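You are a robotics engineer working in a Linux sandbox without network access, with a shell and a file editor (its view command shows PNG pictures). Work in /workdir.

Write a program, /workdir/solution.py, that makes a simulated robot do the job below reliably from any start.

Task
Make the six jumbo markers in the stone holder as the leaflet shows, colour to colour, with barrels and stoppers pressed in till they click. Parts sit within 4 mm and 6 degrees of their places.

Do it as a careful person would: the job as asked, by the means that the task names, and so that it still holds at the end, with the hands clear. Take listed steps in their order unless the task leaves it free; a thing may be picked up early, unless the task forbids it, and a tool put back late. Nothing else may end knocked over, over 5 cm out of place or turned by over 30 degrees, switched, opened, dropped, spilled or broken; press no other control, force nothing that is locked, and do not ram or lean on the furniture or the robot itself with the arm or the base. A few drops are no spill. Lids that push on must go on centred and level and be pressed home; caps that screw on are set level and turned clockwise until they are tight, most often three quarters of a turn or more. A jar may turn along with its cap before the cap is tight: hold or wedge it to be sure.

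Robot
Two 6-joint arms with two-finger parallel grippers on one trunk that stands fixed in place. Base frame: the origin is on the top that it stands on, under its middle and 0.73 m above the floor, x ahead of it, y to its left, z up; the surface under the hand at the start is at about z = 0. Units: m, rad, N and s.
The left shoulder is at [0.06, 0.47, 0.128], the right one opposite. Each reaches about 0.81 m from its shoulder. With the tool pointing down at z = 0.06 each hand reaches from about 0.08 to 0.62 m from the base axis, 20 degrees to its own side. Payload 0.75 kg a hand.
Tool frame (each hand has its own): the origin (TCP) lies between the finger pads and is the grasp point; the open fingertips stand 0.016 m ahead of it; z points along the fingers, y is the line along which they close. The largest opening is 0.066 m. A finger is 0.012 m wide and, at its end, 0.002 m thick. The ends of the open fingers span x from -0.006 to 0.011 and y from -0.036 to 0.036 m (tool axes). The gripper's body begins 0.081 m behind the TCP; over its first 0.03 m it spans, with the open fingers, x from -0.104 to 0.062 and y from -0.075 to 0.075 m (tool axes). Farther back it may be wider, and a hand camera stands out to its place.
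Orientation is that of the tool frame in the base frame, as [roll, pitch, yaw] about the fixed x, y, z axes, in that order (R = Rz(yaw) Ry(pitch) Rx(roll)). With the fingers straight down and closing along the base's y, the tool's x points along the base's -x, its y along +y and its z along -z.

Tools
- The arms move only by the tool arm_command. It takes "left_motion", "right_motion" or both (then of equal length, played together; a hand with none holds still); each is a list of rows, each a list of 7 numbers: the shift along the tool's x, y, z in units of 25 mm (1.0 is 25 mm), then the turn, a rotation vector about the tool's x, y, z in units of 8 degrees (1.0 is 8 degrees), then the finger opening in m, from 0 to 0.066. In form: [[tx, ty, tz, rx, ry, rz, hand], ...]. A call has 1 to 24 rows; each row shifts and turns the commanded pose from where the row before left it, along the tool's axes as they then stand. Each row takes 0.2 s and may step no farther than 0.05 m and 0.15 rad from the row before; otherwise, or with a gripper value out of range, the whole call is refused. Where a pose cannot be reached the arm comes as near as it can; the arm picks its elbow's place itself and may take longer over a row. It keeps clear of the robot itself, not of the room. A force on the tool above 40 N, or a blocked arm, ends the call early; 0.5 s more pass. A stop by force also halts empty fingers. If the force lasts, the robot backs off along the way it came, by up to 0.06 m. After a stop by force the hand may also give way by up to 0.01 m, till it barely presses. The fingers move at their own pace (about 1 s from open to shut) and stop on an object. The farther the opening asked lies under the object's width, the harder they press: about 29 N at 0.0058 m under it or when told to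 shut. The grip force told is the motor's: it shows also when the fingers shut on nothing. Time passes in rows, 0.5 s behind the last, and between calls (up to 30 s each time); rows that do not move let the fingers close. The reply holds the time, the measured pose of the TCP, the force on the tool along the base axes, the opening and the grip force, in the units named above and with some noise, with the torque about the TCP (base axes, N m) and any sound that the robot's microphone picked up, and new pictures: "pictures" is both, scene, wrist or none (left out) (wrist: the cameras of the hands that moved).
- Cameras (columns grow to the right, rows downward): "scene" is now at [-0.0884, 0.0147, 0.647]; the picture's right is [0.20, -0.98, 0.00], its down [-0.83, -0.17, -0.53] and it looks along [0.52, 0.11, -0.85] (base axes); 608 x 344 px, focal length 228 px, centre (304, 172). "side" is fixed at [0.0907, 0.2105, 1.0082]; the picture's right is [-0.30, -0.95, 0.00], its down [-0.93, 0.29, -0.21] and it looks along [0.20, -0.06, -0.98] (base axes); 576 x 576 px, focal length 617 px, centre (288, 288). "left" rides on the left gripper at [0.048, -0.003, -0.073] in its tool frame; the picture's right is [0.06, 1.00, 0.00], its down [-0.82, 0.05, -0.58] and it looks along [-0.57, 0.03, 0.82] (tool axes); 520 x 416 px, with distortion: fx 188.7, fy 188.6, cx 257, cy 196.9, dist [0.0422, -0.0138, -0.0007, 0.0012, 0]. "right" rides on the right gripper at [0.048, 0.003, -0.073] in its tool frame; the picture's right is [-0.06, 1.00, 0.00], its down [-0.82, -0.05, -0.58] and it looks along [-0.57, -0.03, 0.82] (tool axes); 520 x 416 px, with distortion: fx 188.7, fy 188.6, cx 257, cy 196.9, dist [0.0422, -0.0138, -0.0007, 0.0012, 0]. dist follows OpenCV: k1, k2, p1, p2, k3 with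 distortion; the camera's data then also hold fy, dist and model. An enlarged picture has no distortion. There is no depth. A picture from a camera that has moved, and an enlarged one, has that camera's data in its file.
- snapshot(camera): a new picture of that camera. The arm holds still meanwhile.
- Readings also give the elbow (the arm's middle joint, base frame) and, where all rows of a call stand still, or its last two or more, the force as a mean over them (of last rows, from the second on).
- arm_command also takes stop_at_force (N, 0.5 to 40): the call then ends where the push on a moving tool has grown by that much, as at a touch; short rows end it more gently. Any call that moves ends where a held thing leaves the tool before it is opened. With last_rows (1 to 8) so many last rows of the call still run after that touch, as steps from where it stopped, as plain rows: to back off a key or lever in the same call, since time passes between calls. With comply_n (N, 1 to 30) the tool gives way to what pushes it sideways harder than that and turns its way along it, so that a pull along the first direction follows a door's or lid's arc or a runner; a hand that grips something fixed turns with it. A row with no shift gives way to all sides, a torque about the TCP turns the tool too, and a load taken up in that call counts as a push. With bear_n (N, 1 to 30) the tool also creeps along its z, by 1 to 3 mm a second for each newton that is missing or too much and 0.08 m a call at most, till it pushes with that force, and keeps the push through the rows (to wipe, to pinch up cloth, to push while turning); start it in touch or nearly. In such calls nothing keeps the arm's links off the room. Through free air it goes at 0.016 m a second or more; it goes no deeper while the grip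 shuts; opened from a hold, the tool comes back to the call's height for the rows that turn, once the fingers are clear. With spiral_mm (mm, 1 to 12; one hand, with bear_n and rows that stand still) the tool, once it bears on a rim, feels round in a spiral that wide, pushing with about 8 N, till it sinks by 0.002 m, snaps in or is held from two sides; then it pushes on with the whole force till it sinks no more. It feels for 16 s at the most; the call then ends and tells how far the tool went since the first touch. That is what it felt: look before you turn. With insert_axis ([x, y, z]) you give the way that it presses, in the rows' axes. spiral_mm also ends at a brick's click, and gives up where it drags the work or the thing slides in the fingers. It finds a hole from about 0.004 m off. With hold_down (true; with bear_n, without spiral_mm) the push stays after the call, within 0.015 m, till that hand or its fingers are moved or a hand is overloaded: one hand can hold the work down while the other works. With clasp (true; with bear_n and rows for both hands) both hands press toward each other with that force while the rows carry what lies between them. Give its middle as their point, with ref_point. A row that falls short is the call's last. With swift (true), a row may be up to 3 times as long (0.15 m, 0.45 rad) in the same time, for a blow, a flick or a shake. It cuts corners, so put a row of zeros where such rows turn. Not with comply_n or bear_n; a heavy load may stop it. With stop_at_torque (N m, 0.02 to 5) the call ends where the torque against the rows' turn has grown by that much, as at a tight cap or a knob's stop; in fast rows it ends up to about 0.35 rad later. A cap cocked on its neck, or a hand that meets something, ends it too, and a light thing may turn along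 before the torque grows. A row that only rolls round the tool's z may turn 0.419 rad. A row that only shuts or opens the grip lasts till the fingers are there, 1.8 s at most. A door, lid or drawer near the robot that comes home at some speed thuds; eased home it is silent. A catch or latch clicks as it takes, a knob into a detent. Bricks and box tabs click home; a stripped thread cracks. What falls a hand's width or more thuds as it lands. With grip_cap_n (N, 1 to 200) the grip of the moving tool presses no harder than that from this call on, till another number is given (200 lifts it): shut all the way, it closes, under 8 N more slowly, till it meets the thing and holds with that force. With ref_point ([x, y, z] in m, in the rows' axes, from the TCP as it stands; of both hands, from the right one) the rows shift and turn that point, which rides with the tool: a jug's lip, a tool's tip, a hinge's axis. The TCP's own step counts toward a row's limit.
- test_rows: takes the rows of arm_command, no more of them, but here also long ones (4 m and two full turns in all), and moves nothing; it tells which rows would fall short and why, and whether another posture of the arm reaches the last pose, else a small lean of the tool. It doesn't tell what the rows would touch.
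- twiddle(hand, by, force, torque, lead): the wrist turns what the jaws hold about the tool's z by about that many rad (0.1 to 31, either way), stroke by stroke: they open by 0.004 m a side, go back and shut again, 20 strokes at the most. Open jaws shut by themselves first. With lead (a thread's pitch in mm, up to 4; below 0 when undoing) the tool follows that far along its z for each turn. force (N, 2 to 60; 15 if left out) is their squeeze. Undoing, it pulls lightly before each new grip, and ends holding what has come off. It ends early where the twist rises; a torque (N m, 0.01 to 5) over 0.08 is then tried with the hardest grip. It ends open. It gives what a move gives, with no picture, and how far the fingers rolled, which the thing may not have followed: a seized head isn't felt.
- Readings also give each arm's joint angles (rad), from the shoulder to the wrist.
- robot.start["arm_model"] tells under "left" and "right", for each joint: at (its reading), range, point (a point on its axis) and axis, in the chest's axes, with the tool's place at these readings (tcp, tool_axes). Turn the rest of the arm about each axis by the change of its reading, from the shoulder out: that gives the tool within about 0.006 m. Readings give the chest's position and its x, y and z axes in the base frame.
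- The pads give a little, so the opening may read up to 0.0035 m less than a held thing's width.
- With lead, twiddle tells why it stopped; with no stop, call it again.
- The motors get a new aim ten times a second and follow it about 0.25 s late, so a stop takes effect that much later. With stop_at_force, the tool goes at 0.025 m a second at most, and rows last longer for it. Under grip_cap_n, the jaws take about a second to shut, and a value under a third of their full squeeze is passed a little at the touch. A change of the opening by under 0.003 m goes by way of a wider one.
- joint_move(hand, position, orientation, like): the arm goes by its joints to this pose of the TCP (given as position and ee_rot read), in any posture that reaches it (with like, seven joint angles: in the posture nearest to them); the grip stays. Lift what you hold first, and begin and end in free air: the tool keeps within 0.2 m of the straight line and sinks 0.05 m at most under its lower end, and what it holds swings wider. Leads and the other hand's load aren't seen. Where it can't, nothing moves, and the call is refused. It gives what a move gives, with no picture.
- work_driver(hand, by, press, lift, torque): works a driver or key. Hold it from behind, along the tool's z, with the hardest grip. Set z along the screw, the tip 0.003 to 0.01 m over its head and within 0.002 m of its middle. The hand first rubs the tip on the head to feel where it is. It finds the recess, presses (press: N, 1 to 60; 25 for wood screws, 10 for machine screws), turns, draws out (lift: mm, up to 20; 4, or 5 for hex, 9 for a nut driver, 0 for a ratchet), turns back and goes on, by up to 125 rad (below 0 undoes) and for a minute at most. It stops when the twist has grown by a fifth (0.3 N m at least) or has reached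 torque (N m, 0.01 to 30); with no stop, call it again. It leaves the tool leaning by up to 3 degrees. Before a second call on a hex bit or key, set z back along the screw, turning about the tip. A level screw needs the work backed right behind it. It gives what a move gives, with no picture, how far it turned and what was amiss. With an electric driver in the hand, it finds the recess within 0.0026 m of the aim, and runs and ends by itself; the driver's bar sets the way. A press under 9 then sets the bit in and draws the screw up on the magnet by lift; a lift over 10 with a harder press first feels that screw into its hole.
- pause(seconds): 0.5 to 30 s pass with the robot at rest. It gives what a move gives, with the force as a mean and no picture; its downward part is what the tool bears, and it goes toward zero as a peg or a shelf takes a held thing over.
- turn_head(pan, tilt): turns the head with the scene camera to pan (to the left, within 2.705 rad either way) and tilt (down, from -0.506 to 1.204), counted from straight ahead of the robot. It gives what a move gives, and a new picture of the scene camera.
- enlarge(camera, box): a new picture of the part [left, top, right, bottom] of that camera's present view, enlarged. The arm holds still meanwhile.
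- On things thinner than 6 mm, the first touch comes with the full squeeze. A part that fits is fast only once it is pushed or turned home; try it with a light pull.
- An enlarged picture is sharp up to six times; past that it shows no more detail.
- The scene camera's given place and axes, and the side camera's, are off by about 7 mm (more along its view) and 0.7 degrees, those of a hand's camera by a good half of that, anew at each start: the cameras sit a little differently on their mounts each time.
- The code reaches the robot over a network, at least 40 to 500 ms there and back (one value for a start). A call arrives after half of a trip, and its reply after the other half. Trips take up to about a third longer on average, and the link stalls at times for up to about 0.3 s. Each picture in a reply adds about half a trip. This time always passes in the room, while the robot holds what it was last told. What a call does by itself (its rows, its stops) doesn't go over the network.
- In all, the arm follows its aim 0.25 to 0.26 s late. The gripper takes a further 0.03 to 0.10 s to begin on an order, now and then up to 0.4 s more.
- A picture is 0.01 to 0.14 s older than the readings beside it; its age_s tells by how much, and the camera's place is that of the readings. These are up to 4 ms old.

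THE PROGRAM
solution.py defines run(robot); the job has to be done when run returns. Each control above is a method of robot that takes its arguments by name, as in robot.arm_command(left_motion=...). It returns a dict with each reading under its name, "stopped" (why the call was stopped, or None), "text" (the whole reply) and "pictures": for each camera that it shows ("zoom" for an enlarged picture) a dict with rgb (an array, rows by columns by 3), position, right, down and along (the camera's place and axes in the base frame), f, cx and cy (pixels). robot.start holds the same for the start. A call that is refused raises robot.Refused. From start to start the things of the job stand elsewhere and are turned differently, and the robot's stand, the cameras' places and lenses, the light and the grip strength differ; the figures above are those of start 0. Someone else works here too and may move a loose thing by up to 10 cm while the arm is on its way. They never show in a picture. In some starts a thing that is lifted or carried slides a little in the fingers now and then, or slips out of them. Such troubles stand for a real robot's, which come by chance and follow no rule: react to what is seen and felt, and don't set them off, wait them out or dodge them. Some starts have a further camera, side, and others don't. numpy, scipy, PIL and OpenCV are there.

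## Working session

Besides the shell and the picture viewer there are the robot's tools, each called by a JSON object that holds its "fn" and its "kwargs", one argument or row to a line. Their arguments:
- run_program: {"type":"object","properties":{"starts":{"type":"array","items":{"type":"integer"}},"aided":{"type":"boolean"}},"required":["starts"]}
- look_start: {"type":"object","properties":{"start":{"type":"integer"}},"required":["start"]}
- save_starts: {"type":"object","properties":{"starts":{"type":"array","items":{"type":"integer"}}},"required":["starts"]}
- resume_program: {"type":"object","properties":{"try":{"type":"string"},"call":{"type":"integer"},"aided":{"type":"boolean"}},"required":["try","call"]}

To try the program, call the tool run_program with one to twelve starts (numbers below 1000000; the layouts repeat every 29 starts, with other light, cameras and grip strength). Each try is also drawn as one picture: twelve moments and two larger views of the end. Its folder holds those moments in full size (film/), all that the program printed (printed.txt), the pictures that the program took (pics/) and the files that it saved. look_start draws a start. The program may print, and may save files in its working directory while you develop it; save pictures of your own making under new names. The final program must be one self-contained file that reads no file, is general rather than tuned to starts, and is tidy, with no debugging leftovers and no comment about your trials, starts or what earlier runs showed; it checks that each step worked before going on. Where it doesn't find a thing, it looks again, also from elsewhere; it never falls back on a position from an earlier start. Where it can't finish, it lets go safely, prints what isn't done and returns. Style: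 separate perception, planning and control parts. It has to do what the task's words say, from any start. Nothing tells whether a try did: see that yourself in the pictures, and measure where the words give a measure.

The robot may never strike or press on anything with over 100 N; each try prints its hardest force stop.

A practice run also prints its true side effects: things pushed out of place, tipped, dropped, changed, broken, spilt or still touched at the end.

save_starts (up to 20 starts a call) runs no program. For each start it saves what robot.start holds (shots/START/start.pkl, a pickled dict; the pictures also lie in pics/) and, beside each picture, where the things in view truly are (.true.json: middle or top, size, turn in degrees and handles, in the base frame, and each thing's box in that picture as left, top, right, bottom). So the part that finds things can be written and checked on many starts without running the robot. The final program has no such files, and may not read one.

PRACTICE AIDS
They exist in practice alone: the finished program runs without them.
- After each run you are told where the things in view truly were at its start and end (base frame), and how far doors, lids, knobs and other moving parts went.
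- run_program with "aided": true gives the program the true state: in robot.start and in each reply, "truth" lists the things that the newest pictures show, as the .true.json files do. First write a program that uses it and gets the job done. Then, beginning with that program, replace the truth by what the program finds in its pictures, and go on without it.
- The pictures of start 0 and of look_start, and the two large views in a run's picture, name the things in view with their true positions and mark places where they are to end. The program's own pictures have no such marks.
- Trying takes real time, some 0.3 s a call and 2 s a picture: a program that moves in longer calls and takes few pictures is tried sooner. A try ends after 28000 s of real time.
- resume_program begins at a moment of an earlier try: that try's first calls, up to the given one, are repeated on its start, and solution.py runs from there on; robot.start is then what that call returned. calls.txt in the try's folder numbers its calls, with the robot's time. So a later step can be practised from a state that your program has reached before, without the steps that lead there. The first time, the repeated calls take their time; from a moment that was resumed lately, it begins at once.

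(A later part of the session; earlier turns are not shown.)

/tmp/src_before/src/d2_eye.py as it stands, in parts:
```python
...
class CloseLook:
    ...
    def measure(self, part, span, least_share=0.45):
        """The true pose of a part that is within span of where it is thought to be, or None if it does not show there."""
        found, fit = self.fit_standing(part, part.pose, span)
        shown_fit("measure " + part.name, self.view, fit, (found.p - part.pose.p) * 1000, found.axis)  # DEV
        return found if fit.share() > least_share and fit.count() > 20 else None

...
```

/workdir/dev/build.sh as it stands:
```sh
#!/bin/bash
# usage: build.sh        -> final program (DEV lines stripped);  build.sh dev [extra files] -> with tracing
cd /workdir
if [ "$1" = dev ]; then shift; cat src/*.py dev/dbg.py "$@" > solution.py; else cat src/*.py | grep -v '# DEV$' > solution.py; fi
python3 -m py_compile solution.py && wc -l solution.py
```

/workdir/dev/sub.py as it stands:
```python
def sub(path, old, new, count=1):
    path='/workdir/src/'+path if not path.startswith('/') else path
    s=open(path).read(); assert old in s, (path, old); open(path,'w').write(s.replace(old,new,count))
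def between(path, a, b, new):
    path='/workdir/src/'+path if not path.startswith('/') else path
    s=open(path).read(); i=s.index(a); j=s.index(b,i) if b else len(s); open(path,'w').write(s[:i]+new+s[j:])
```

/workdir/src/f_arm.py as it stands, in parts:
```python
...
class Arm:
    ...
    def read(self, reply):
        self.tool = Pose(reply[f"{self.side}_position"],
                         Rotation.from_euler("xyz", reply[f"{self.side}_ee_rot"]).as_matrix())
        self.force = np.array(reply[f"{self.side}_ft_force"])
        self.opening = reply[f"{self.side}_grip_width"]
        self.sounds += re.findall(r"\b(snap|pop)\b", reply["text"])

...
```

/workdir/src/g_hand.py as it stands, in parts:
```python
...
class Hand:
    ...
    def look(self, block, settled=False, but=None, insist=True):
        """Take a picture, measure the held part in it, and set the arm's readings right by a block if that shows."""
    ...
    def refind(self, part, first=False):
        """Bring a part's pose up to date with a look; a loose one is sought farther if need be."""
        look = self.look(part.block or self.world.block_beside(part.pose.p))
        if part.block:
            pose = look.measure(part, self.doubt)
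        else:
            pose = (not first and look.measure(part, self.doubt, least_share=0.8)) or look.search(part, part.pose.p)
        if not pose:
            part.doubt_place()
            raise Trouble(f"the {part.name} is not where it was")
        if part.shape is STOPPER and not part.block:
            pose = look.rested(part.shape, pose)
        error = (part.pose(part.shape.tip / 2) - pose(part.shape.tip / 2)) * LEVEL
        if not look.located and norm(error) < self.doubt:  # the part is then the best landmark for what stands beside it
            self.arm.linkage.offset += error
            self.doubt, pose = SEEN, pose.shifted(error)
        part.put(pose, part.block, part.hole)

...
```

View /tmp/see.png

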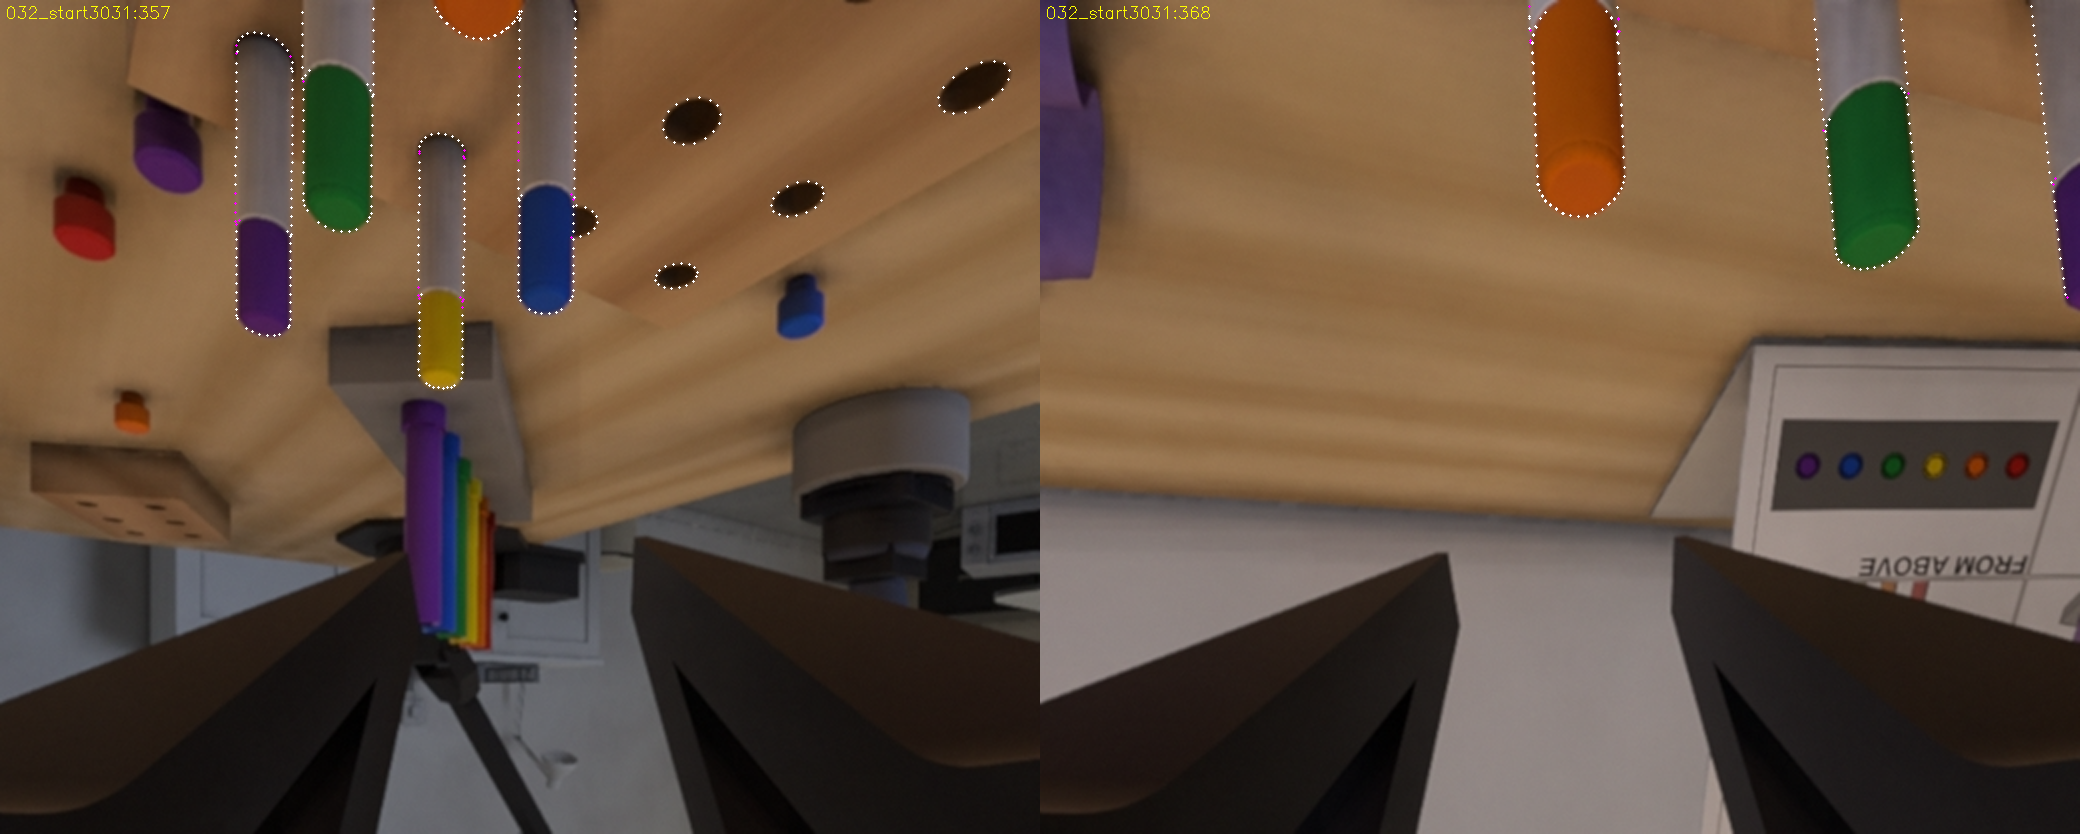

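```bash
cd /workdir && python3 - <<'E'
exec(open('dev/sub.py').read())
sub('g_hand.py', '''            pose = look.measure(part, self.doubt)
        else:''', '''            pose = look.measure(part, self.doubt) or (first and look.located and part.pose)  # at first it may hardly be in view
        else:''')
E
cat src/d1_survey.py
```

```text
# ======================================================================================
# Perception: finding things anywhere in a picture
# ======================================================================================

WORK_AREA = np.array([(0.0, 0.35, 0.0), (0.0, -0.35, 0.0), (0.56, -0.42, 0.0), (0.56, 0.4, 0.0),
                      (0.45, 0.56, 0.14), (0.12, 0.56, 0.14)])
CELL = 0.0035
SIZE_TELLS = 0.2  # up to this distance, a part's size in the picture tells how far off it is
TABLE = np.stack(np.meshgrid(np.arange(-0.02, 0.66, CELL), np.arange(-0.55, 0.62, CELL), 0.0, indexing="ij"), -1)[:, :, 0]
HOLE = Shape("hole", 0.0, 0.0074, (Piece(((0.0074, 0.0), (0.0074, -0.0001)), DARK),))


def sharpened(robot, camera, reply, area):
    """A sharp picture of an area in a camera's present view, put together from four enlargements."""
    wide = View(reply["pictures"][camera])
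    corners, frame = wide.pixels(wide.stated, area), np.array([wide.width, wide.height])
    size = frame * min(0.5, (np.ptp(corners, axis=0) / frame).max() / 2)
    origin = np.clip((corners.min(0) + corners.max(0)) / 2 - size, 0, frame - 2 * size)
    tiles = [[robot.enlarge(camera=camera, box=np.r_[origin + size * (i, j), origin + size * (i + 1, j + 1)].tolist())
              ["pictures"]["zoom"] for i in range(2)] for j in range(2)]
    return View(dict(tiles[0][0], rgb=np.vstack([np.hstack([tile["rgb"] for tile in row]) for row in tiles])))


def overviews(robot):
    """Pictures of the table, each taken when it is asked for: from the head, from the side, and to the left and right."""
    yield sharpened(robot, "scene", robot.turn_head(pan=0.1, tilt=1.0), WORK_AREA)
    if "side" in robot.start["pictures"]:
        yield sharpened(robot, "side", robot.snapshot(camera="side"), WORK_AREA)
    for pan in (0.6, -0.5):
        yield sharpened(robot, "scene", robot.turn_head(pan=pan, tilt=1.0), WORK_AREA @ turn(pan * UP).T)


def end_marks(shape, fit):
    """The merit of what tells a part's ends apart: a barrel's nib, or the light end of a stopper's plug."""
    pale, dark = ((fit.matched & (fit.outline.kinds == kind)).sum() for kind in (PALE, DARK))
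    return {BARREL: min(0.01 * pale, 0.1), CORE: 0.0, STOPPER: np.clip(0.06 * (dark - 5), 0.0, 0.4)}[shape]


class Survey:
    """Brings the world up to date with one picture, taken from a known camera pose."""

    def __init__(self, world, view, camera):
        self.world, self.view, self.camera = world, view, camera

    def update(self, blocks, held):
        """Find these blocks and the parts that are neither fitted nor held; return the blocks that do not show.

        What is hidden keeps its pose.
        """
        world = self.world
        parts = [part for part in world.parts.values() if not part.fitted and part not in held]
        missed = [world.holder] if world.holder in blocks and not self.find_holder() else []
        missed += [rack for shape, rack in world.racks.items() if rack in blocks and not self.find_rack(
            shape, [part for part in parts if part.shape is shape and (part.block is rack or not part.local)])]
        if world.leaflet is None:
            world.leaflet = self.find_leaflet()
        world.bare_spots = self.find_bare_spots()
        for part in parts:
            if not part.block and world.racks.get(part.shape) not in missed:
                part.put(self.find_loose(part) or part.local)
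        return missed

    def likeness(self, shape, top, spots):
        """For each paint and spot: how well a part standing there, with its top at that height, fits the picture."""
        outline = Outline(part_strokes(Part(shape, 0), Pose(), np.array([0.4, 0.0, 0.6]), 800.0))
        outline = outline[(outline.points[:, 2] > -0.05) & (outline.kinds == (DARK if shape is HOLE else 0))]
        outline = outline[::max(1, len(outline) // 16)]
        toward = unit((self.camera.p - spots) * LEVEL)
        across = np.cross(UP, toward)
        score = 0.0
        for sign in (1, -1):
            for x, y, z in outline.points - sign * 0.0025 * outline.outward:
                pixels = self.view.pixels(self.camera, spots * LEVEL + x * toward + y * across + (top + z) * UP)
                score += sign * self.view.lookup(self.view.paints, pixels, slice(None)) * self.view.inside(pixels)
        return score / len(outline)

    # ---------------------------------------------------------------- holder and racks

    def search_block(self, block, maps):
        """The three poses in which a block's holes collect the most from these maps, one over the table for each hole."""
        best, yaws = np.full(TABLE.shape[:2], -np.inf), np.zeros(TABLE.shape[:2])
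        for yaw in np.radians(np.arange(0, 360, 2.5)):
            steps = np.rint(block.holes @ turn(yaw * UP)[:2, :2].T / CELL).astype(int)
            total = sum(np.roll(layer, -step, (0, 1)) for layer, step in zip(maps, steps))
            yaws, best = np.where(total > best, yaw, yaws), np.maximum(total, best)
        if block.pose:
            best[norm(TABLE - block.pose.p, axis=-1) > 0.16] = -np.inf
        for other in self.world.blocks():
            if other is not block and other.size[1] > block.size[1]:  # a small rack's holes also match a large one's
                best[other.covers(TABLE)] = -np.inf
        poses = []
        for _ in range(3):
            cell = np.unravel_index(best.argmax(), best.shape)
            poses.append(on_table(*TABLE[cell][:2], yaws[cell]))
            best[norm(TABLE - TABLE[cell], axis=-1) < 0.015] = -np.inf
        return poses

    def fit_block(self, block, pose):
        """Set a block down near this pose where its outline fits best; return the share of it that fits."""
        block.pose = pose
        things = self.world.with_parts(block)
        middle = pose.p + UP * np.mean([block.size[2]] + [part.local.p[2] for part in things[1:]])
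        fit = fit_camera(self.view, self.camera, lambda camera: world_outline(self.view, camera, self.world, things),
                         (0.01, 0.01, 0.01, 0.01, 0.01, 0.05), (6, 4, 3, 2), middle)
        moved = self.camera @ fit.camera.inverse()
        block.pose = on_table(*at_height(self.camera.p, moved(middle), middle[2])[:2], (moved @ pose).yaw)
        note("  block", block.name, block.pose.p, fit.count(), round(fit.share(), 2), len(things) - 1)  # DEV
        return fit.share() if fit.count() > 40 else 0.0

    def find_holder(self):
        holder, before = self.world.holder, self.world.holder.pose
        if before and self.fit_block(holder, before) > 0.65:
            return True
        maps = self.likeness(CAP, FITTED_TOP[CAP], TABLE)[:6]
        for part in self.world.with_parts(holder)[1:]:
            if part.fitted and part.shape is not CAP:
                maps[part.colour] += self.likeness(part.shape, FITTED_TOP[part.shape], TABLE)[part.colour]
        found = self.fit_block(holder, self.search_block(holder, maps)[0]) > 0.4
        holder.pose = holder.pose if found else before
        return found

    def fill_rack(self, shape, parts, pose):
        """See which of these parts stand in which holes of their rack if it has this pose, and fit it."""
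        rack = self.world.racks[shape]
        spots = pose(np.c_[rack.holes, np.zeros(len(rack.holes))]) + lattice((0.004, 0.002), (0.004, 0.002), (0, 1))[:, None]
        likeness = self.likeness(shape, RACKED_TOP[shape], spots).max(1)[[part.colour for part in parts]]
        for part in parts:
            part.put(None)
        for row, hole in zip(*linear_sum_assignment(-likeness)):
            if likeness[row, hole] > 0.4:
                parts[row].stand_in(rack, hole, RACKED_TOP[shape])
        return self.fit_block(rack, pose)

    def find_rack(self, shape, parts):
        rack = self.world.racks[shape]
        before = rack.pose
        if before and self.fill_rack(shape, parts, before) > 0.65:
            return True
        layer = 0.7 * self.likeness(HOLE, rack.size[2], TABLE)[DARK]
        if parts:
            layer = np.maximum(layer, self.likeness(shape, RACKED_TOP[shape], TABLE)[[p.colour for p in parts]].max(0))
        pose = max(self.search_block(rack, [layer] * len(rack.holes)), key=lambda pose: self.fill_rack(shape, parts, pose))
        found = self.fill_rack(shape, parts, pose) > 0.4
        if not found:
            rack.pose = before
            for part in parts:
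                part.put(None)
        return found

    # ---------------------------------------------------------------- loose parts

    def seeds(self, part, area):
        """Spots of the table or of a block's top where the part's paint shows and nothing known explains it."""
        cells = TABLE + part.shape.radius * UP
        pixels = self.view.pixels(self.camera, cells)
        paint = self.view.lookup(self.view.paints, pixels, part.colour) * self.view.shows(self.camera, cells)
        painted = paint > 0.2
        for other in self.world.located():
            if other is not part:
                swell = 0.004 if other.colour == part.colour else 0.001
                paint[painted] *= ~hidden(cells[painted], self.camera.p, solids_of([other]), swell=swell)
        blobs = cv2.blur(paint, (3, 3)) - cv2.blur(paint, (13, 13))
        blobs[~area] = 0
        for _ in range(4):
            if blobs.max() < 0.3:
                break
            point = cells.reshape(-1, 3)[blobs.argmax()]
            blobs[norm(cells - point, axis=-1) < 0.025] = 0
            yield point * LEVEL
            for block in self.world.blocks():
                for height in {block.size[2], block.rim}:
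                    above = at_height(self.camera.p, point, point[2] + height)
                    if block.covers(above):
                        yield above - point[2] * UP

    def guesses(self, part, spot):
        """The few ways of standing or lying near a spot that suit the part's paint best."""
        shape, scored = part.shape, []
        for axis in (*level_directions(24), *{BARREL: [-UP], CORE: [UP], STOPPER: [UP, -UP]}[shape]):
            pose = resting(shape, spot, axis)
            shifts = lattice((0.01, 0.002), (0.01, 0.002), (shape.length / 2, 0.002)) @ pose.R.T
            outline = part_outline(self.view, self.camera, part, pose)
            shift, score = best_shift(self.view, self.camera, outline, shifts[abs(shifts[:, 2]) < 0.001], 0.0015)
            scored.append((score + abs(axis[2]), pose.shifted(shift)))
        return [pose for _, pose in sorted(scored, key=lambda entry: -entry[0])[:6]]

    def try_pose(self, part, pose):
        """Fit a loose part from this pose on: the fit's merit and the pose."""
        view, camera = self.view, self.camera
        height = pose(part.shape.tip / 2)[2]
        shifts = lattice((0.0028, 0.0007), (0.0028, 0.0007), (0.0, 1.0)) @ attitude(pose.p - camera.p).T
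        pose = pose.shifted(best_shift(view, camera, part_outline(view, camera, part, pose), shifts, 0.0008)[0])
        fitted, fit = fit_part(view, camera, part, pose, (0.005, 0.005, 0.005, 0.01, 0.01, 0.2), pose(part.shape.tip / 2),
                               lambda outline: visible(view, camera, self.world, outline, part))
        seen = len(fit.outline) / max(len(part_outline(view, camera, part, fitted)), 1)
        usual = np.interp(pose.axis[2], (-1, 0, 1), (-0.2, 0.0, 0.1)) * (0.4 if part.fallen else 1.0)
        middle = fitted(part.shape.tip / 2)
        note("   loose", part.name, pose.p * 1000, pose.axis, fit.count(), round(fit.share(), 2), round(seen, 2), (middle[2] - height) * 1000)  # DEV
        if norm(middle - camera.p) > SIZE_TELLS:
            fitted = fitted.shifted(at_height(camera.p, middle, height) - middle)
        merit = fit.share() * min(1.0, 0.4 + seen) + usual + end_marks(part.shape, fit) - 2 * abs(middle[2] - height)
        return merit * (fit.count() >= 12 and not self.world.within_block(fitted(part.shape.tip / 2))), fitted

    def find_loose(self, part, near=None):
        """The pose of a part that stands or lies about, or None. Unless it is sought near a spot, its doubted places count less."""
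        area = ~self.world.behind_leaflet(TABLE)
        if near is not None:
            area &= norm((TABLE - near) * LEVEL, axis=-1) < 0.13
        tries = [self.try_pose(part, pose) for spot in self.seeds(part, area) for pose in self.guesses(part, spot)]
        if near is None:
            tries = [(merit - 0.2 * sum(norm(pose(part.shape.tip / 2) - spot) < 0.025 for spot in part.not_at), pose)
                     for merit, pose in tries]
        merit, pose = max(tries, key=lambda entry: entry[0], default=(0.0, None))
        note("  found", part.name, round(merit, 2), sorted([round(float(t[0]), 2) for t in tries])[::-1][:8])  # DEV
        return pose if merit > 0.6 else None

    # ---------------------------------------------------------------- surroundings

    def find_leaflet(self):
        """The ends of the foot of the leaflet, a large white sheet that stands behind the work."""
        pixels = self.view.pixels(self.camera, TABLE)
        saturation, value = (self.view.lookup(image, pixels) for image in (self.view.saturation, self.view.value))
        shown = self.view.inside(pixels)
        white = shown & (saturation < 0.6 * np.median(saturation[shown])) & (value > 0.85 * np.median(value[shown]))
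        white &= (TABLE[..., 0] > 0.25) & (abs(TABLE[..., 1]) < 0.5)
        if self.world.holder.pose:
            white &= ~self.world.holder.covers(TABLE, 0.03)
        white = cv2.morphologyEx(white.astype(np.uint8), cv2.MORPH_CLOSE, np.ones((3, 3)))
        _, labels, stats, _ = cv2.connectedComponentsWithStats(cv2.morphologyEx(white, cv2.MORPH_OPEN, np.ones((5, 5))))
        if len(stats) < 2 or stats[1:, cv2.CC_STAT_AREA].max() * CELL ** 2 < 0.01:
            return None
        sheet = labels == 1 + stats[1:, cv2.CC_STAT_AREA].argmax()
        rim = cv2.convexHull(TABLE[sheet][:, :2].astype(np.float32))[:, 0].astype(float)
        sides = np.roll(rim, -1, 0) - rim
        foot = unit(sides[np.argmax(-sides[:, 1])])
        back = np.array([-foot[1], foot[0]])
        low = rim[rim @ back < (rim @ back).min() + 0.03] @ foot
        return np.array([np.r_[(rim @ back).min() * back + end * foot, 0.0] for end in (low.min(), low.max())])

    def find_bare_spots(self):
        """Spots in front of the robot round which the picture shows nothing but the table's own colour."""
        pixels = self.view.pixels(self.camera, TABLE)
        colour = self.view.lookup(self.view.smooth, pixels)
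        tint = colour / (colour.sum(-1, keepdims=True) + 1e-3)
        shown = self.view.inside(pixels)
        plain = shown & (norm(tint - np.median(tint[shown], axis=0), axis=-1) < 0.06)
        bare = cv2.erode(plain.astype(np.uint8), np.ones((21, 21)))
        return TABLE[::7, ::7][bare[::7, ::7] > 0]
```

```bash
cd /workdir && cat src/e_plan.py
```

```text
# ======================================================================================
# Planning: the arm, the grasp and the way
# ======================================================================================

UPPER_ARM, FOREARM, WRIST_TO_TCP = 0.306, 0.300, 0.200
REACH = 0.590               # of the wrist from the shoulder, a little short of the stretched arm
WRIST_HEIGHT = 0.52         # over the shoulder, short of where the arm stands straight up
WRIST_PITCH = (0.32, 2.08)  # clear of the straight wrist and of the joint's stop
WRIST_ROLL = 2.6
LENS = np.array([0.046, 0.0, -0.074])
HOVER = 0.035               # the gap at which a hand first looks at what it is to take or enter
SPINS = turn(np.radians(np.arange(0, 360, 10))[:, None] * UP)
SLANTS = np.radians([-140, -125, -110, -90, -70, -55, -30, -15, 0, 10, 18, 26, 34, 42, 49, 55, 61, 75, 90, 110, 125, 140])
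BEST_SLANT = {BARREL: 0.35, CORE: 0.55, STOPPER: 0.5}
RELAY_COST = 3.0            # of setting a part down and taking it again
LEEWAY = 0.003              # how far off its middle a loose part may be gripped, to keep the fingers off its neighbour


class Linkage:
    """An arm's geometry, and how its grip truly lies from where the readings put the TCP.

    A posture is the arm's heading, the slopes of upper arm and forearm and the wrist's roll, pitch and roll.
    """

    def __init__(self, shoulder):
        self.shoulder = shoulder
        self.offset, self.grip_in_tool = np.zeros(3), Pose((0.0029, 0.0, 0.0008))
        self.sightings = []  # each a sensitivity and the error that was seen, scaled by how sure that is

    def grip(self, tool):
        return (tool @ self.grip_in_tool).shifted(self.offset)

    def tool(self, grip):
        return grip.shifted(-self.offset) @ self.grip_in_tool.inverse()

    def sensitivity(self, grip):
        """How the grip shifts and turns with likely errors of the joints, of the world's frame and of its own origin."""
        _, (elbow,), (wrist,) = self.frames(self.postures(grip[None])[0])
        across, forearm = unit(np.cross(UP, wrist - self.shoulder)), unit(wrist - elbow)
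        hinges = [(self.shoulder, 0.01 * UP), (self.shoulder, 0.01 * across), (elbow, 0.01 * across),
                  (wrist, 0.04 * forearm), (wrist, 0.04 * unit(np.cross(forearm, grip.axis))), (wrist, 0.05 * grip.axis)]
        hinges += [(MIDDLE, 0.01 * axis) for axis in np.eye(3)]
        return np.transpose([np.r_[np.cross(axis, grip.p - point), axis] for point, axis in hinges]
                            + [np.r_[shift, 0, 0, 0] for shift in (*0.01 * np.eye(3), *0.003 * grip.R.T)])

    def correct(self, tool, grip, weight):
        """Take in that the grip was seen at this pose while the readings gave that tool pose."""
        self.grip_in_tool.R = tool.R.T @ grip.R
        self.offset = grip.p - tool(self.grip_in_tool.p)
        error = np.r_[self.offset, rotvec_of(grip.R @ tool.R.T)]
        self.sightings.append(np.c_[self.sensitivity(grip), error] * weight / np.repeat([[0.0015], [0.007]], 3, axis=0))

    def expect(self, grip):
        """Take on the error that the sightings so far foretell near this grip pose."""
        if self.sightings:
            rows = np.vstack(self.sightings[-40:])
            ways, seen = rows[:, :-1], rows[:, -1]
            error = self.sensitivity(grip) @ np.linalg.solve(ways.T @ ways + np.eye(ways.shape[1]), ways.T @ seen)
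            self.offset, self.grip_in_tool.R = error[:3], turn(grip.R.T @ error[3:])

    @staticmethod
    def forearm_frames(heading, slope):
        return Rotation.from_euler("ZY", np.c_[heading, np.pi / 2 - slope])

    def postures(self, grips):
        """The nearest postures within the arm's limits, and the strain in each (infinite where it falls short)."""
        tools = self.tool(grips)
        x, y, height = (tools.p - WRIST_TO_TCP * tools.axis - self.shoulder).T
        wanted = norm([x, y, height], axis=0)
        span = np.clip(wanted, 0.16, REACH)
        slope, heading = np.arcsin(np.clip(np.minimum(height, WRIST_HEIGHT) / span, -1, 1)), np.arctan2(y, x)
        upper = slope + np.arccos((UPPER_ARM ** 2 + span ** 2 - FOREARM ** 2) / (2 * UPPER_ARM * span))
        fore = slope - np.arccos((FOREARM ** 2 + span ** 2 - UPPER_ARM ** 2) / (2 * FOREARM * span))
        wrist = self.forearm_frames(heading, fore).as_matrix().swapaxes(1, 2) @ tools.R
        roll, spin = np.arctan2(wrist[:, 1, 2], wrist[:, 0, 2]), np.arctan2(wrist[:, 2, 1], -wrist[:, 2, 0])
        pitch = np.arccos(np.clip(wrist[:, 2, 2], -1, 1))
        allowed = np.clip(pitch, *WRIST_PITCH)
        strain = (1.5 * excess(span, 0.49, REACH) + excess(pitch, 0.7, WRIST_PITCH[0]) + excess(pitch, 1.85, WRIST_PITCH[1])
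                  + excess(np.hypot(x, y), 0.14, 0.07) + 0.2 * roll ** 2 + 0.1 * spin ** 2)
        short = ((span != wanted) | (height > WRIST_HEIGHT) | (pitch != allowed)
                 | (abs(roll) > 2.0) | (abs(spin) > WRIST_ROLL) | (abs(heading) > 2.0))
        return np.c_[heading, upper, fore, roll, allowed, spin], np.where(short, np.inf, strain)

    def frames(self, postures):
        """The grip's pose, the elbow and the wrist in each posture."""
        heading, upper, fore = postures.T[:3]
        forearm = self.forearm_frames(heading, fore)
        elbow = self.shoulder + UPPER_ARM * self.forearm_frames(heading, upper).apply(UP)
        wrist = elbow + FOREARM * forearm.apply(UP)
        R = (forearm * Rotation.from_euler("ZYZ", postures[:, 3:])).as_matrix()
        return self.grip(Pose(wrist + WRIST_TO_TCP * R[..., 2], R)), elbow, wrist


def excess(value, harmless, limit):
    """A cost that grows from 0 at a harmless value to 1 at the limit."""
    return np.maximum((value - harmless) / (limit - harmless), 0.0) ** 2


def gripper_hull(*openings):
    """Points on the gripper in the grip's frame, each with the room that it needs as a fourth column."""
    points = []
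    for back in (0.0, 0.006, 0.012, 0.02, 0.028, 0.038, 0.048, 0.06, 0.075):
        grown = min(back, 0.06)
        half, thickness = max(0.006, 0.005 + 0.38 * grown), 0.002 + 0.43 * grown
        points += [(x, side * (opening / 2 + y), TIP - back, 0.0015 + 0.08 * back) for side in (-1, 1)
                   for opening in openings for x in np.linspace(-half, half, 3) for y in (0.0, thickness)]
    for box in (((-0.021, 0.021), (-0.075, 0.075), (-0.098, -0.073)),    # the fingers' rail
                ((0.038, 0.061), (-0.012, 0.012), (-0.095, -0.072)),     # the hand's camera
                ((-0.107, -0.06), (-0.025, 0.025), (-0.115, -0.092)),    # the bracket opposite
                ((-0.125, -0.04), (-0.025, 0.025), (-0.14, -0.12))):
        xs, ys, zs = (np.linspace(low, high, 1 + int(np.ceil((high - low) / 0.025))) for low, high in box)
        points += [(x, y, z, 0.009) for x in xs for y in ys for z in zs]
    return np.array(points + [(0.0, 0.0, z, 0.048) for z in (-0.14, -0.17, -0.2)])


def part_hull(shape, pose):
    heights = np.arange(0.005, shape.length, 0.008)
    return np.c_[pose(-heights[:, None] * UP), np.full(len(heights), shape.radius)]


class Obstacles:
    """All that an arm must keep clear of, as boxes with their upright edges rounded."""

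    def __init__(self, world, linkages, but=()):
        self.solids = []
        for part in world.located():
            if part not in but:
                radius, length = part.shape.radius, part.shape.length
                self.add(part.pose @ Pose(-length / 2 * UP), (radius, radius, length / 2), radius)
        for block in world.blocks():
            self.add(block.pose @ Pose(block.size[2] / 2 * UP), np.array(block.size) / 2, 0.0)
        self.add(Pose((-0.1, 0.0, 0.66)), (0.1, 0.1, 0.09), 0.1)   # the head
        self.add(Pose((-0.07, 0.0, 0.0)), (0.115, 0.045, 0.7), 0.045)  # its pole, which leans back
        self.add(Pose(), (0.07, 0.07, 0.03), 0.07)                 # the pole's foot
        for linkage in linkages:
            self.add(Pose(linkage.shoulder * LEVEL), (0.075, 0.075, 0.16), 0.075)
            self.add(Pose(linkage.shoulder * LEVEL), (0.105, 0.105, 0.02), 0.105)
        if world.leaflet is not None:
            left, right = world.leaflet
            back = unit(np.cross(left - right, UP))
            sheet = Pose((left + right) / 2, attitude(np.cos(0.4) * UP + np.sin(0.4) * back))
            self.add(sheet @ Pose((0.1, 0.0, 0.1)), (0.1, norm(left - right) / 2 + 0.01, 0.2), 0.0)

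    def add(self, pose, half, rounding):
        self.solids.append((pose, np.array(half) - rounding * LEVEL, rounding))

    def distance(self, points, most=0.1):
        """How far each point is from the nearest solid, up to most."""
        flat = points.reshape(-1, 3)
        nearest = np.full(len(flat), most)
        x, y, z = (np.ascontiguousarray(c) for c in flat.T)
        for pose, half, rounding in self.solids:
            low, high = (pose.p + sign * (abs(pose.R) @ half + rounding + most) for sign in (-1, 1))
            near = np.flatnonzero((x > low[0]) & (x < high[0]) & (y > low[1]) & (y < high[1]) & (z < high[2]))
            a, b, c = (abs((flat[near] - pose.p) @ pose.R) - half).T
            side = np.hypot(np.maximum(a, 0), np.maximum(b, 0)) + np.minimum(np.maximum(a, b), 0) - rounding
            gap = np.hypot(np.maximum(side, 0), np.maximum(c, 0)) + np.minimum(np.maximum(side, c), 0)
            nearest[near] = np.minimum(nearest[near], gap)
        return nearest.reshape(points.shape[:-1])

    def clearance(self, linkage, postures, hull):
        """The least room to spare round the hand and the forearm in each posture."""
        grips, elbow, wrist = linkage.frames(postures)
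        hand = hull[:, :3] @ grips.R.swapaxes(1, 2) + grips.p[:, None]
        forearm = wrist[:, None] + np.linspace(0.1, 1, 7)[:, None] * (elbow - wrist)[:, None]
        return np.minimum((np.minimum(self.distance(hand, 0.085), hand[..., 2] + 0.004) - hull[:, 3]).min(1),
                          self.distance(forearm).min(1) - 0.055)


def working_opening(shape):
    return 2 * shape.radius + 0.015


def holds(shape):
    """The ways to hold a part, as its poses in the grip's frame: each depth of pinch with each slant."""
    R = np.tile(turn((np.pi + SLANTS)[:, None] * [0.0, 1.0, 0.0]), (len(shape.pinches), 1, 1))
    return Pose(PINCH + np.repeat(shape.pinches, len(SLANTS))[:, None] * R[..., 2], R)


def slant_of(in_hand):
    """The angle between the fingers and the part's axis; above 0, its tip lies on the camera's side."""
    return np.arctan2(-in_hand.axis[..., 0], -in_hand.axis[..., 2])


def pinch_of(in_hand):
    return ((in_hand.p - PINCH) * in_hand.axis).sum(-1)


def clearing_lift(shape, pose, in_hand):
    """How far the hand must rise from gripping a part till the fingertips are clear of it."""
    return 0.006 + pinch_of(in_hand) * max(pose.axis[2], 0.0) + shape.radius * norm(pose.axis[:2])


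def least_room(part):
    """The room that a grip must leave. The more often a part could not be had, the more of the margin is given up."""
    return -0.001 * min(1 + len(part.not_at), 4)


@dataclass
class Move:
    """A plan to take a part with one arm and set it into a seat."""
    cost: float
    side: str
    grip: Pose
    seat: Seat = None


def cheapest(moves):
    return min((move for move in moves if np.isfinite(move.cost)), key=lambda move: move.cost, default=None)


class Planner:
    def __init__(self, world, linkages):
        self.world, self.linkages = world, linkages

    def obstacles(self, *but):
        return Obstacles(self.world, self.linkages.values(), but)

    def best_grips(self, side, part, pose, in_hand, rise, host, failed, asides=(0.0,)):
        """For each way of holding a part at this pose: the cost of the best grip pose, and that pose.

        The hand has to be able to come straight down from rise above, and to see the part on the way.
        It may keep aside by any of these distances along its x. Grips like those of the failed moves cost more.
        """
        linkage, obstacles, count = self.linkages[side], self.obstacles(part, host), len(in_hand.p)
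        spun = Pose(np.tile(pose.p, (len(SPINS), 1)), attitude(pose.axis) @ SPINS)
        ways, spins = np.divmod(np.arange(count * len(SPINS)), len(SPINS))
        grips, rises = spun[spins] @ in_hand[ways].inverse(), (rise + np.zeros(count))[ways, None] * UP
        cost = np.where((grips.axis[:, 2] < -0.42) & (abs(grips.R[:, 2, 1]) < 0.15), 0.0, np.inf)
        lever = abs(pinch_of(in_hand) - part.shape.length / 2) * norm(pose.axis[:2])  # its weight would turn it in the pads
        cost += 3.0 * excess(lever, 0.03, 0.05)[ways]
        for move in failed:
            cost += 2.0 * (move.side == side) * np.exp(-(norm(grips.R - move.grip.R, axis=(1, 2)) / 0.6) ** 2)
        hull = gripper_hull(2 * part.shape.radius, working_opening(part.shape))
        for share, weight in ((0.0, 1.0), (1.0, 0.3), (0.5, 0.0)):
            live = np.flatnonzero(np.isfinite(cost))
            if not len(live):
                break
            postures, strain = linkage.postures(grips[live].shifted(share * rises[live]))
            fine = np.isfinite(strain)
            room = np.full(len(live), -1.0)
            if fine.any():
                room[fine] = np.max([obstacles.clearance(linkage, postures[fine], hull + (aside, 0, 0, 0)) - abs(aside) / 4
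                                     for aside in asides], axis=0)
            cramp = 1.5 * excess(room, 0.01, 0.0) + excess(room, 0.001, 0.0)
            cost[live] += np.where(room < least_room(part), np.inf, weight * np.where(fine, strain, 0) + cramp)
        live = np.flatnonzero(np.isfinite(cost))
        watched = host.pose.p - 0.008 * UP if host else grips[live](PINCH)
        sight = watched + np.linspace(0.1, 0.8, 12)[:, None, None] * (grips[live](LENS) + rises[live] / 2 - watched)
        cost[live] += 2.0 * (obstacles.distance(sight, 0.01).min(0) < 0.003)
        best = cost.reshape(count, -1).argmin(1) + np.arange(count) * len(SPINS)
        return cost[best], grips[best]

    def setting_grips(self, side, part, seat, in_hand):
        """Like best_grips, for setting a part into a seat. The camera has to see its tip and the hole."""
        failed = [move for move in part.failed_puts[1:] if norm(move.seat.pose.p - seat.pose.p) < 0.02]  # one miss is chance
        cost, grips = self.best_grips(side, part, seat.pose, in_hand, seat.depth + HOVER, seat.host, failed)
        slant, sight = slant_of(in_hand), in_hand(part.shape.tip - HOVER * UP) - LENS
        cost = cost + excess(abs(slant), 0.3, 0.0)
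        if seat.depth:
            cost = (cost + ((slant - BEST_SLANT[part.shape]) / 0.4) ** 2 + 6 * excess(slant, 0.3, 0.0)
                    + 4 * excess(np.arctan2(sight[:, 0], sight[:, 2]), 0.1, 0.18)
                    + 0.6 * np.searchsorted((0.025, 0.06), pinch_of(in_hand)))
            if part.shape is STOPPER:  # fingertips that reach past its head would meet the barrel before the click
                cost += 6 * excess(pinch_of(in_hand), 0.005, 0.008)
        return np.where(cost < 30.0, cost, np.inf), grips

    def free_spots(self, part):
        """A few bare spots of the table with room for a part, between the arms if possible."""
        spots = self.world.bare_spots
        spots = spots[self.obstacles(part).distance(spots, 0.2) > 0.045 + part.shape.length / 2]
        spots = spots[np.argsort(norm(spots - MIDDLE, axis=1))]
        chosen = []
        for spot in spots:
            if len(chosen) < 8 and all(norm(spot - other) > 0.07 for other in chosen):
                chosen.append(spot)
        return chosen

    def interim_seats(self, part):
        """Places to set a part down on the way: first those where it stands, then those where it lies."""
        spots = self.free_spots(part)
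        upright = [Seat(resting(STOPPER, spot, axis)) for axis in (UP, -UP) for spot in spots if part.shape is STOPPER]
        lying = [Seat(resting(part.shape, spot, axis)) for spot in spots for axis in level_directions(8)]
        return self.world.rack_seats(part) + upright, lying

    def plan(self, part):
        """The best move that brings a part into its marker, or to where the next move can; None if there is none."""
        sides, final, ways = list(self.linkages), self.world.final_seat(part), holds(part.shape)
        rise = clearing_lift(part.shape, part.pose, ways) + HOVER
        host = final.host if part.block is final.block else None
        asides = (0.0,) if part.block else (0.0, LEEWAY, -LEEWAY)
        taking = {side: self.best_grips(side, part, part.pose, ways, rise, host, part.failed_takes, asides) for side in sides}
        fitting = {side: self.setting_grips(side, part, final, ways)[0] for side in sides}

        def move_to(seat, setting, further):
            total = np.array([taking[side][0] + setting[side] for side in sides])
            arm, way = np.unravel_index(total.argmin(), total.shape)
            return Move(total.min() + further, sides[arm], taking[sides[arm]][1][way], seat)

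        best = move_to(final, fitting, 0.0)
        least = min(taking[side][0].min() for side in sides) + min(fitting[side].min() for side in sides) + RELAY_COST
        for seats in self.interim_seats(part):
            for seat in seats:
                if best.cost <= least + 1.0:
                    break
                setting = {side: self.setting_grips(side, part, seat, ways)[0] for side in sides}
                further = min((setting[side] + fitting[side]).min() for side in sides) + RELAY_COST
                best = min(best, move_to(seat, setting, further), key=lambda move: move.cost)
            least += 3.0
        return best if np.isfinite(best.cost) else self.plan_by_ends(part)

    def plan_by_ends(self, part):
        """A move without a seat that fetches a lying stopper out of a tight spot by its two ends, or None."""
        if part.shape is not STOPPER or part.upright:
            return None
        across, ways = part.pose.turned(turn(np.pi / 2 * UP), part.pose(STOPPER.tip / 2)), holds(STOPPER)[len(SLANTS):]
        rise = clearing_lift(STOPPER, across, ways) + HOVER
        return cheapest(Move(cost, side, grip) for side in self.linkages
                        for cost, grip in zip(*self.best_grips(side, part, across, ways, rise, None, part.failed_takes)))

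    def eased(self, side, part, grip):
        """A grip on a loose part, shifted and turned a little where that gives the fingers more room; and that room."""
        linkage, steps = self.linkages[side], lattice((1.0, 0.5), (1.0, 0.5))
        turned = Pose(R=turn(0.1 * steps[:, :1] * UP) @ grip.R)
        grips = turned.shifted(grip(PINCH) - turned(PINCH) + LEEWAY * steps[:, 1:] * grip.R[:, 0])
        postures, strain = linkage.postures(grips)
        hull = gripper_hull(2 * part.shape.radius, working_opening(part.shape))
        room = np.where(np.isfinite(strain), self.obstacles(part).clearance(linkage, postures, hull), -1.0)
        best = np.argmax(np.minimum(room, 0.005) - 0.0005 * norm(steps, axis=1))
        note("  eased", steps[best], room[best] * 1000, room[len(room) // 2] * 1000)  # DEV
        return grips[best], room[best]

    def plan_held(self, side, part, in_hand, seats):
        """The best move into one of these seats for a part as it is held, or None."""
        options = [(*self.setting_grips(side, part, seat, in_hand[None]), seat) for seat in seats]
        return cheapest(Move(cost[0], side, grips[0], seat) for cost, grips, seat in options)

    def pointing_at(self, side, spot, distance, tilt=0.2):
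        """The grip pose that points down at a spot from this far, tilted away from the arm's shoulder."""
        outward = unit((spot - self.linkages[side].shoulder) * LEVEL)
        axis = np.sin(tilt) * outward - np.cos(tilt) * UP
        return Pose(spot - distance * axis, attitude(axis))

    def nearer_side(self, spot):
        return min(self.linkages, key=lambda side: norm(spot - self.linkages[side].shoulder))

    def search_spots(self, part):
        """Spots from which to look over the whole table: first one arm's and the nearest to where a part was."""
        first = self.nearer_side(part.last_seen)
        spots = lattice((0.18, 0.18), (0.54, 0.18), (0.0, 1.0)) + (0.22, 0.0, 0.0)
        spots = [spot for spot in spots if all(norm((spot - arm.shoulder) * LEVEL) > 0.17 for arm in self.linkages.values())]
        return sorted([part.last_seen * LEVEL] + spots,
                      key=lambda spot: norm(spot - part.last_seen) + (self.nearer_side(spot) != first))

    def vantage(self, side, grip, hull):
        """A pose not far back along the fingers, with no obstacle between, that has plenty of room all round."""
        linkage, distances = self.linkages[side], np.arange(0.015, 0.3, 0.02)
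        postures, _ = linkage.postures(grip.shifted(-distances[:, None] * grip.axis))
        room = self.obstacles().clearance(linkage, postures, hull)
        room[np.minimum.accumulate(room) < min(room[0], 0.0) - 0.005] = -1.0
        return linkage.frames(postures)[0][np.argmax(np.minimum(room, 0.03) - 0.05 * distances)]

    def route(self, side, start, goal, hull):
        """The grip's poses along the lowest clear way from start to goal, in three legs: up, across and down."""
        linkage, obstacles, best = self.linkages[side], self.obstacles(), None
        for extra in np.arange(0.0, 0.2, 0.025):
            height = max(start.p[2], goal.p[2]) + extra
            up, down = (linkage.postures(end.shifted(np.linspace(
                0.0, height - end.p[2], 2 + int((height - end.p[2]) / 0.03))[:, None] * UP))[0] for end in (start, goal))
            legs = [up, np.linspace(up[-1], down[-1], 2 + int(abs(up[-1] - down[-1]).max() / 0.07)), down[::-1]]
            postures = np.vstack(legs)
            places = linkage.frames(postures)[0].p
            aside = np.minimum(*(norm((places - end.p) * LEVEL, axis=1) for end in (start, goal)))
            spare = obstacles.clearance(linkage, postures, hull) - np.minimum(aside, 0.025)
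            spare = spare[aside > 0.002].min(initial=0.0)
            if best is None or spare > best[0] + 0.002:
                best = spare, legs
            if spare >= 0.0:
                break
        return [linkage.frames(leg)[0] for leg in best[1] if abs(leg[-1] - leg[0]).max() > 0.003]
```

```bash
cd /workdir && python3 - <<'E'
exec(open('dev/sub.py').read())
sub('g_hand.py', '''        if part.block:
            pose = look.measure(part, self.doubt) or (first and look.located and part.pose)  # at first it may hardly be in view
''', '''        if part.block:  # at the first look, it may hardly be in the picture
            pose = look.measure(part, self.doubt) or (first and look.located and part.pose)
''')
E
dev/build.sh dev && cp -r src old/src_033
```

```text
2241 solution.py
```

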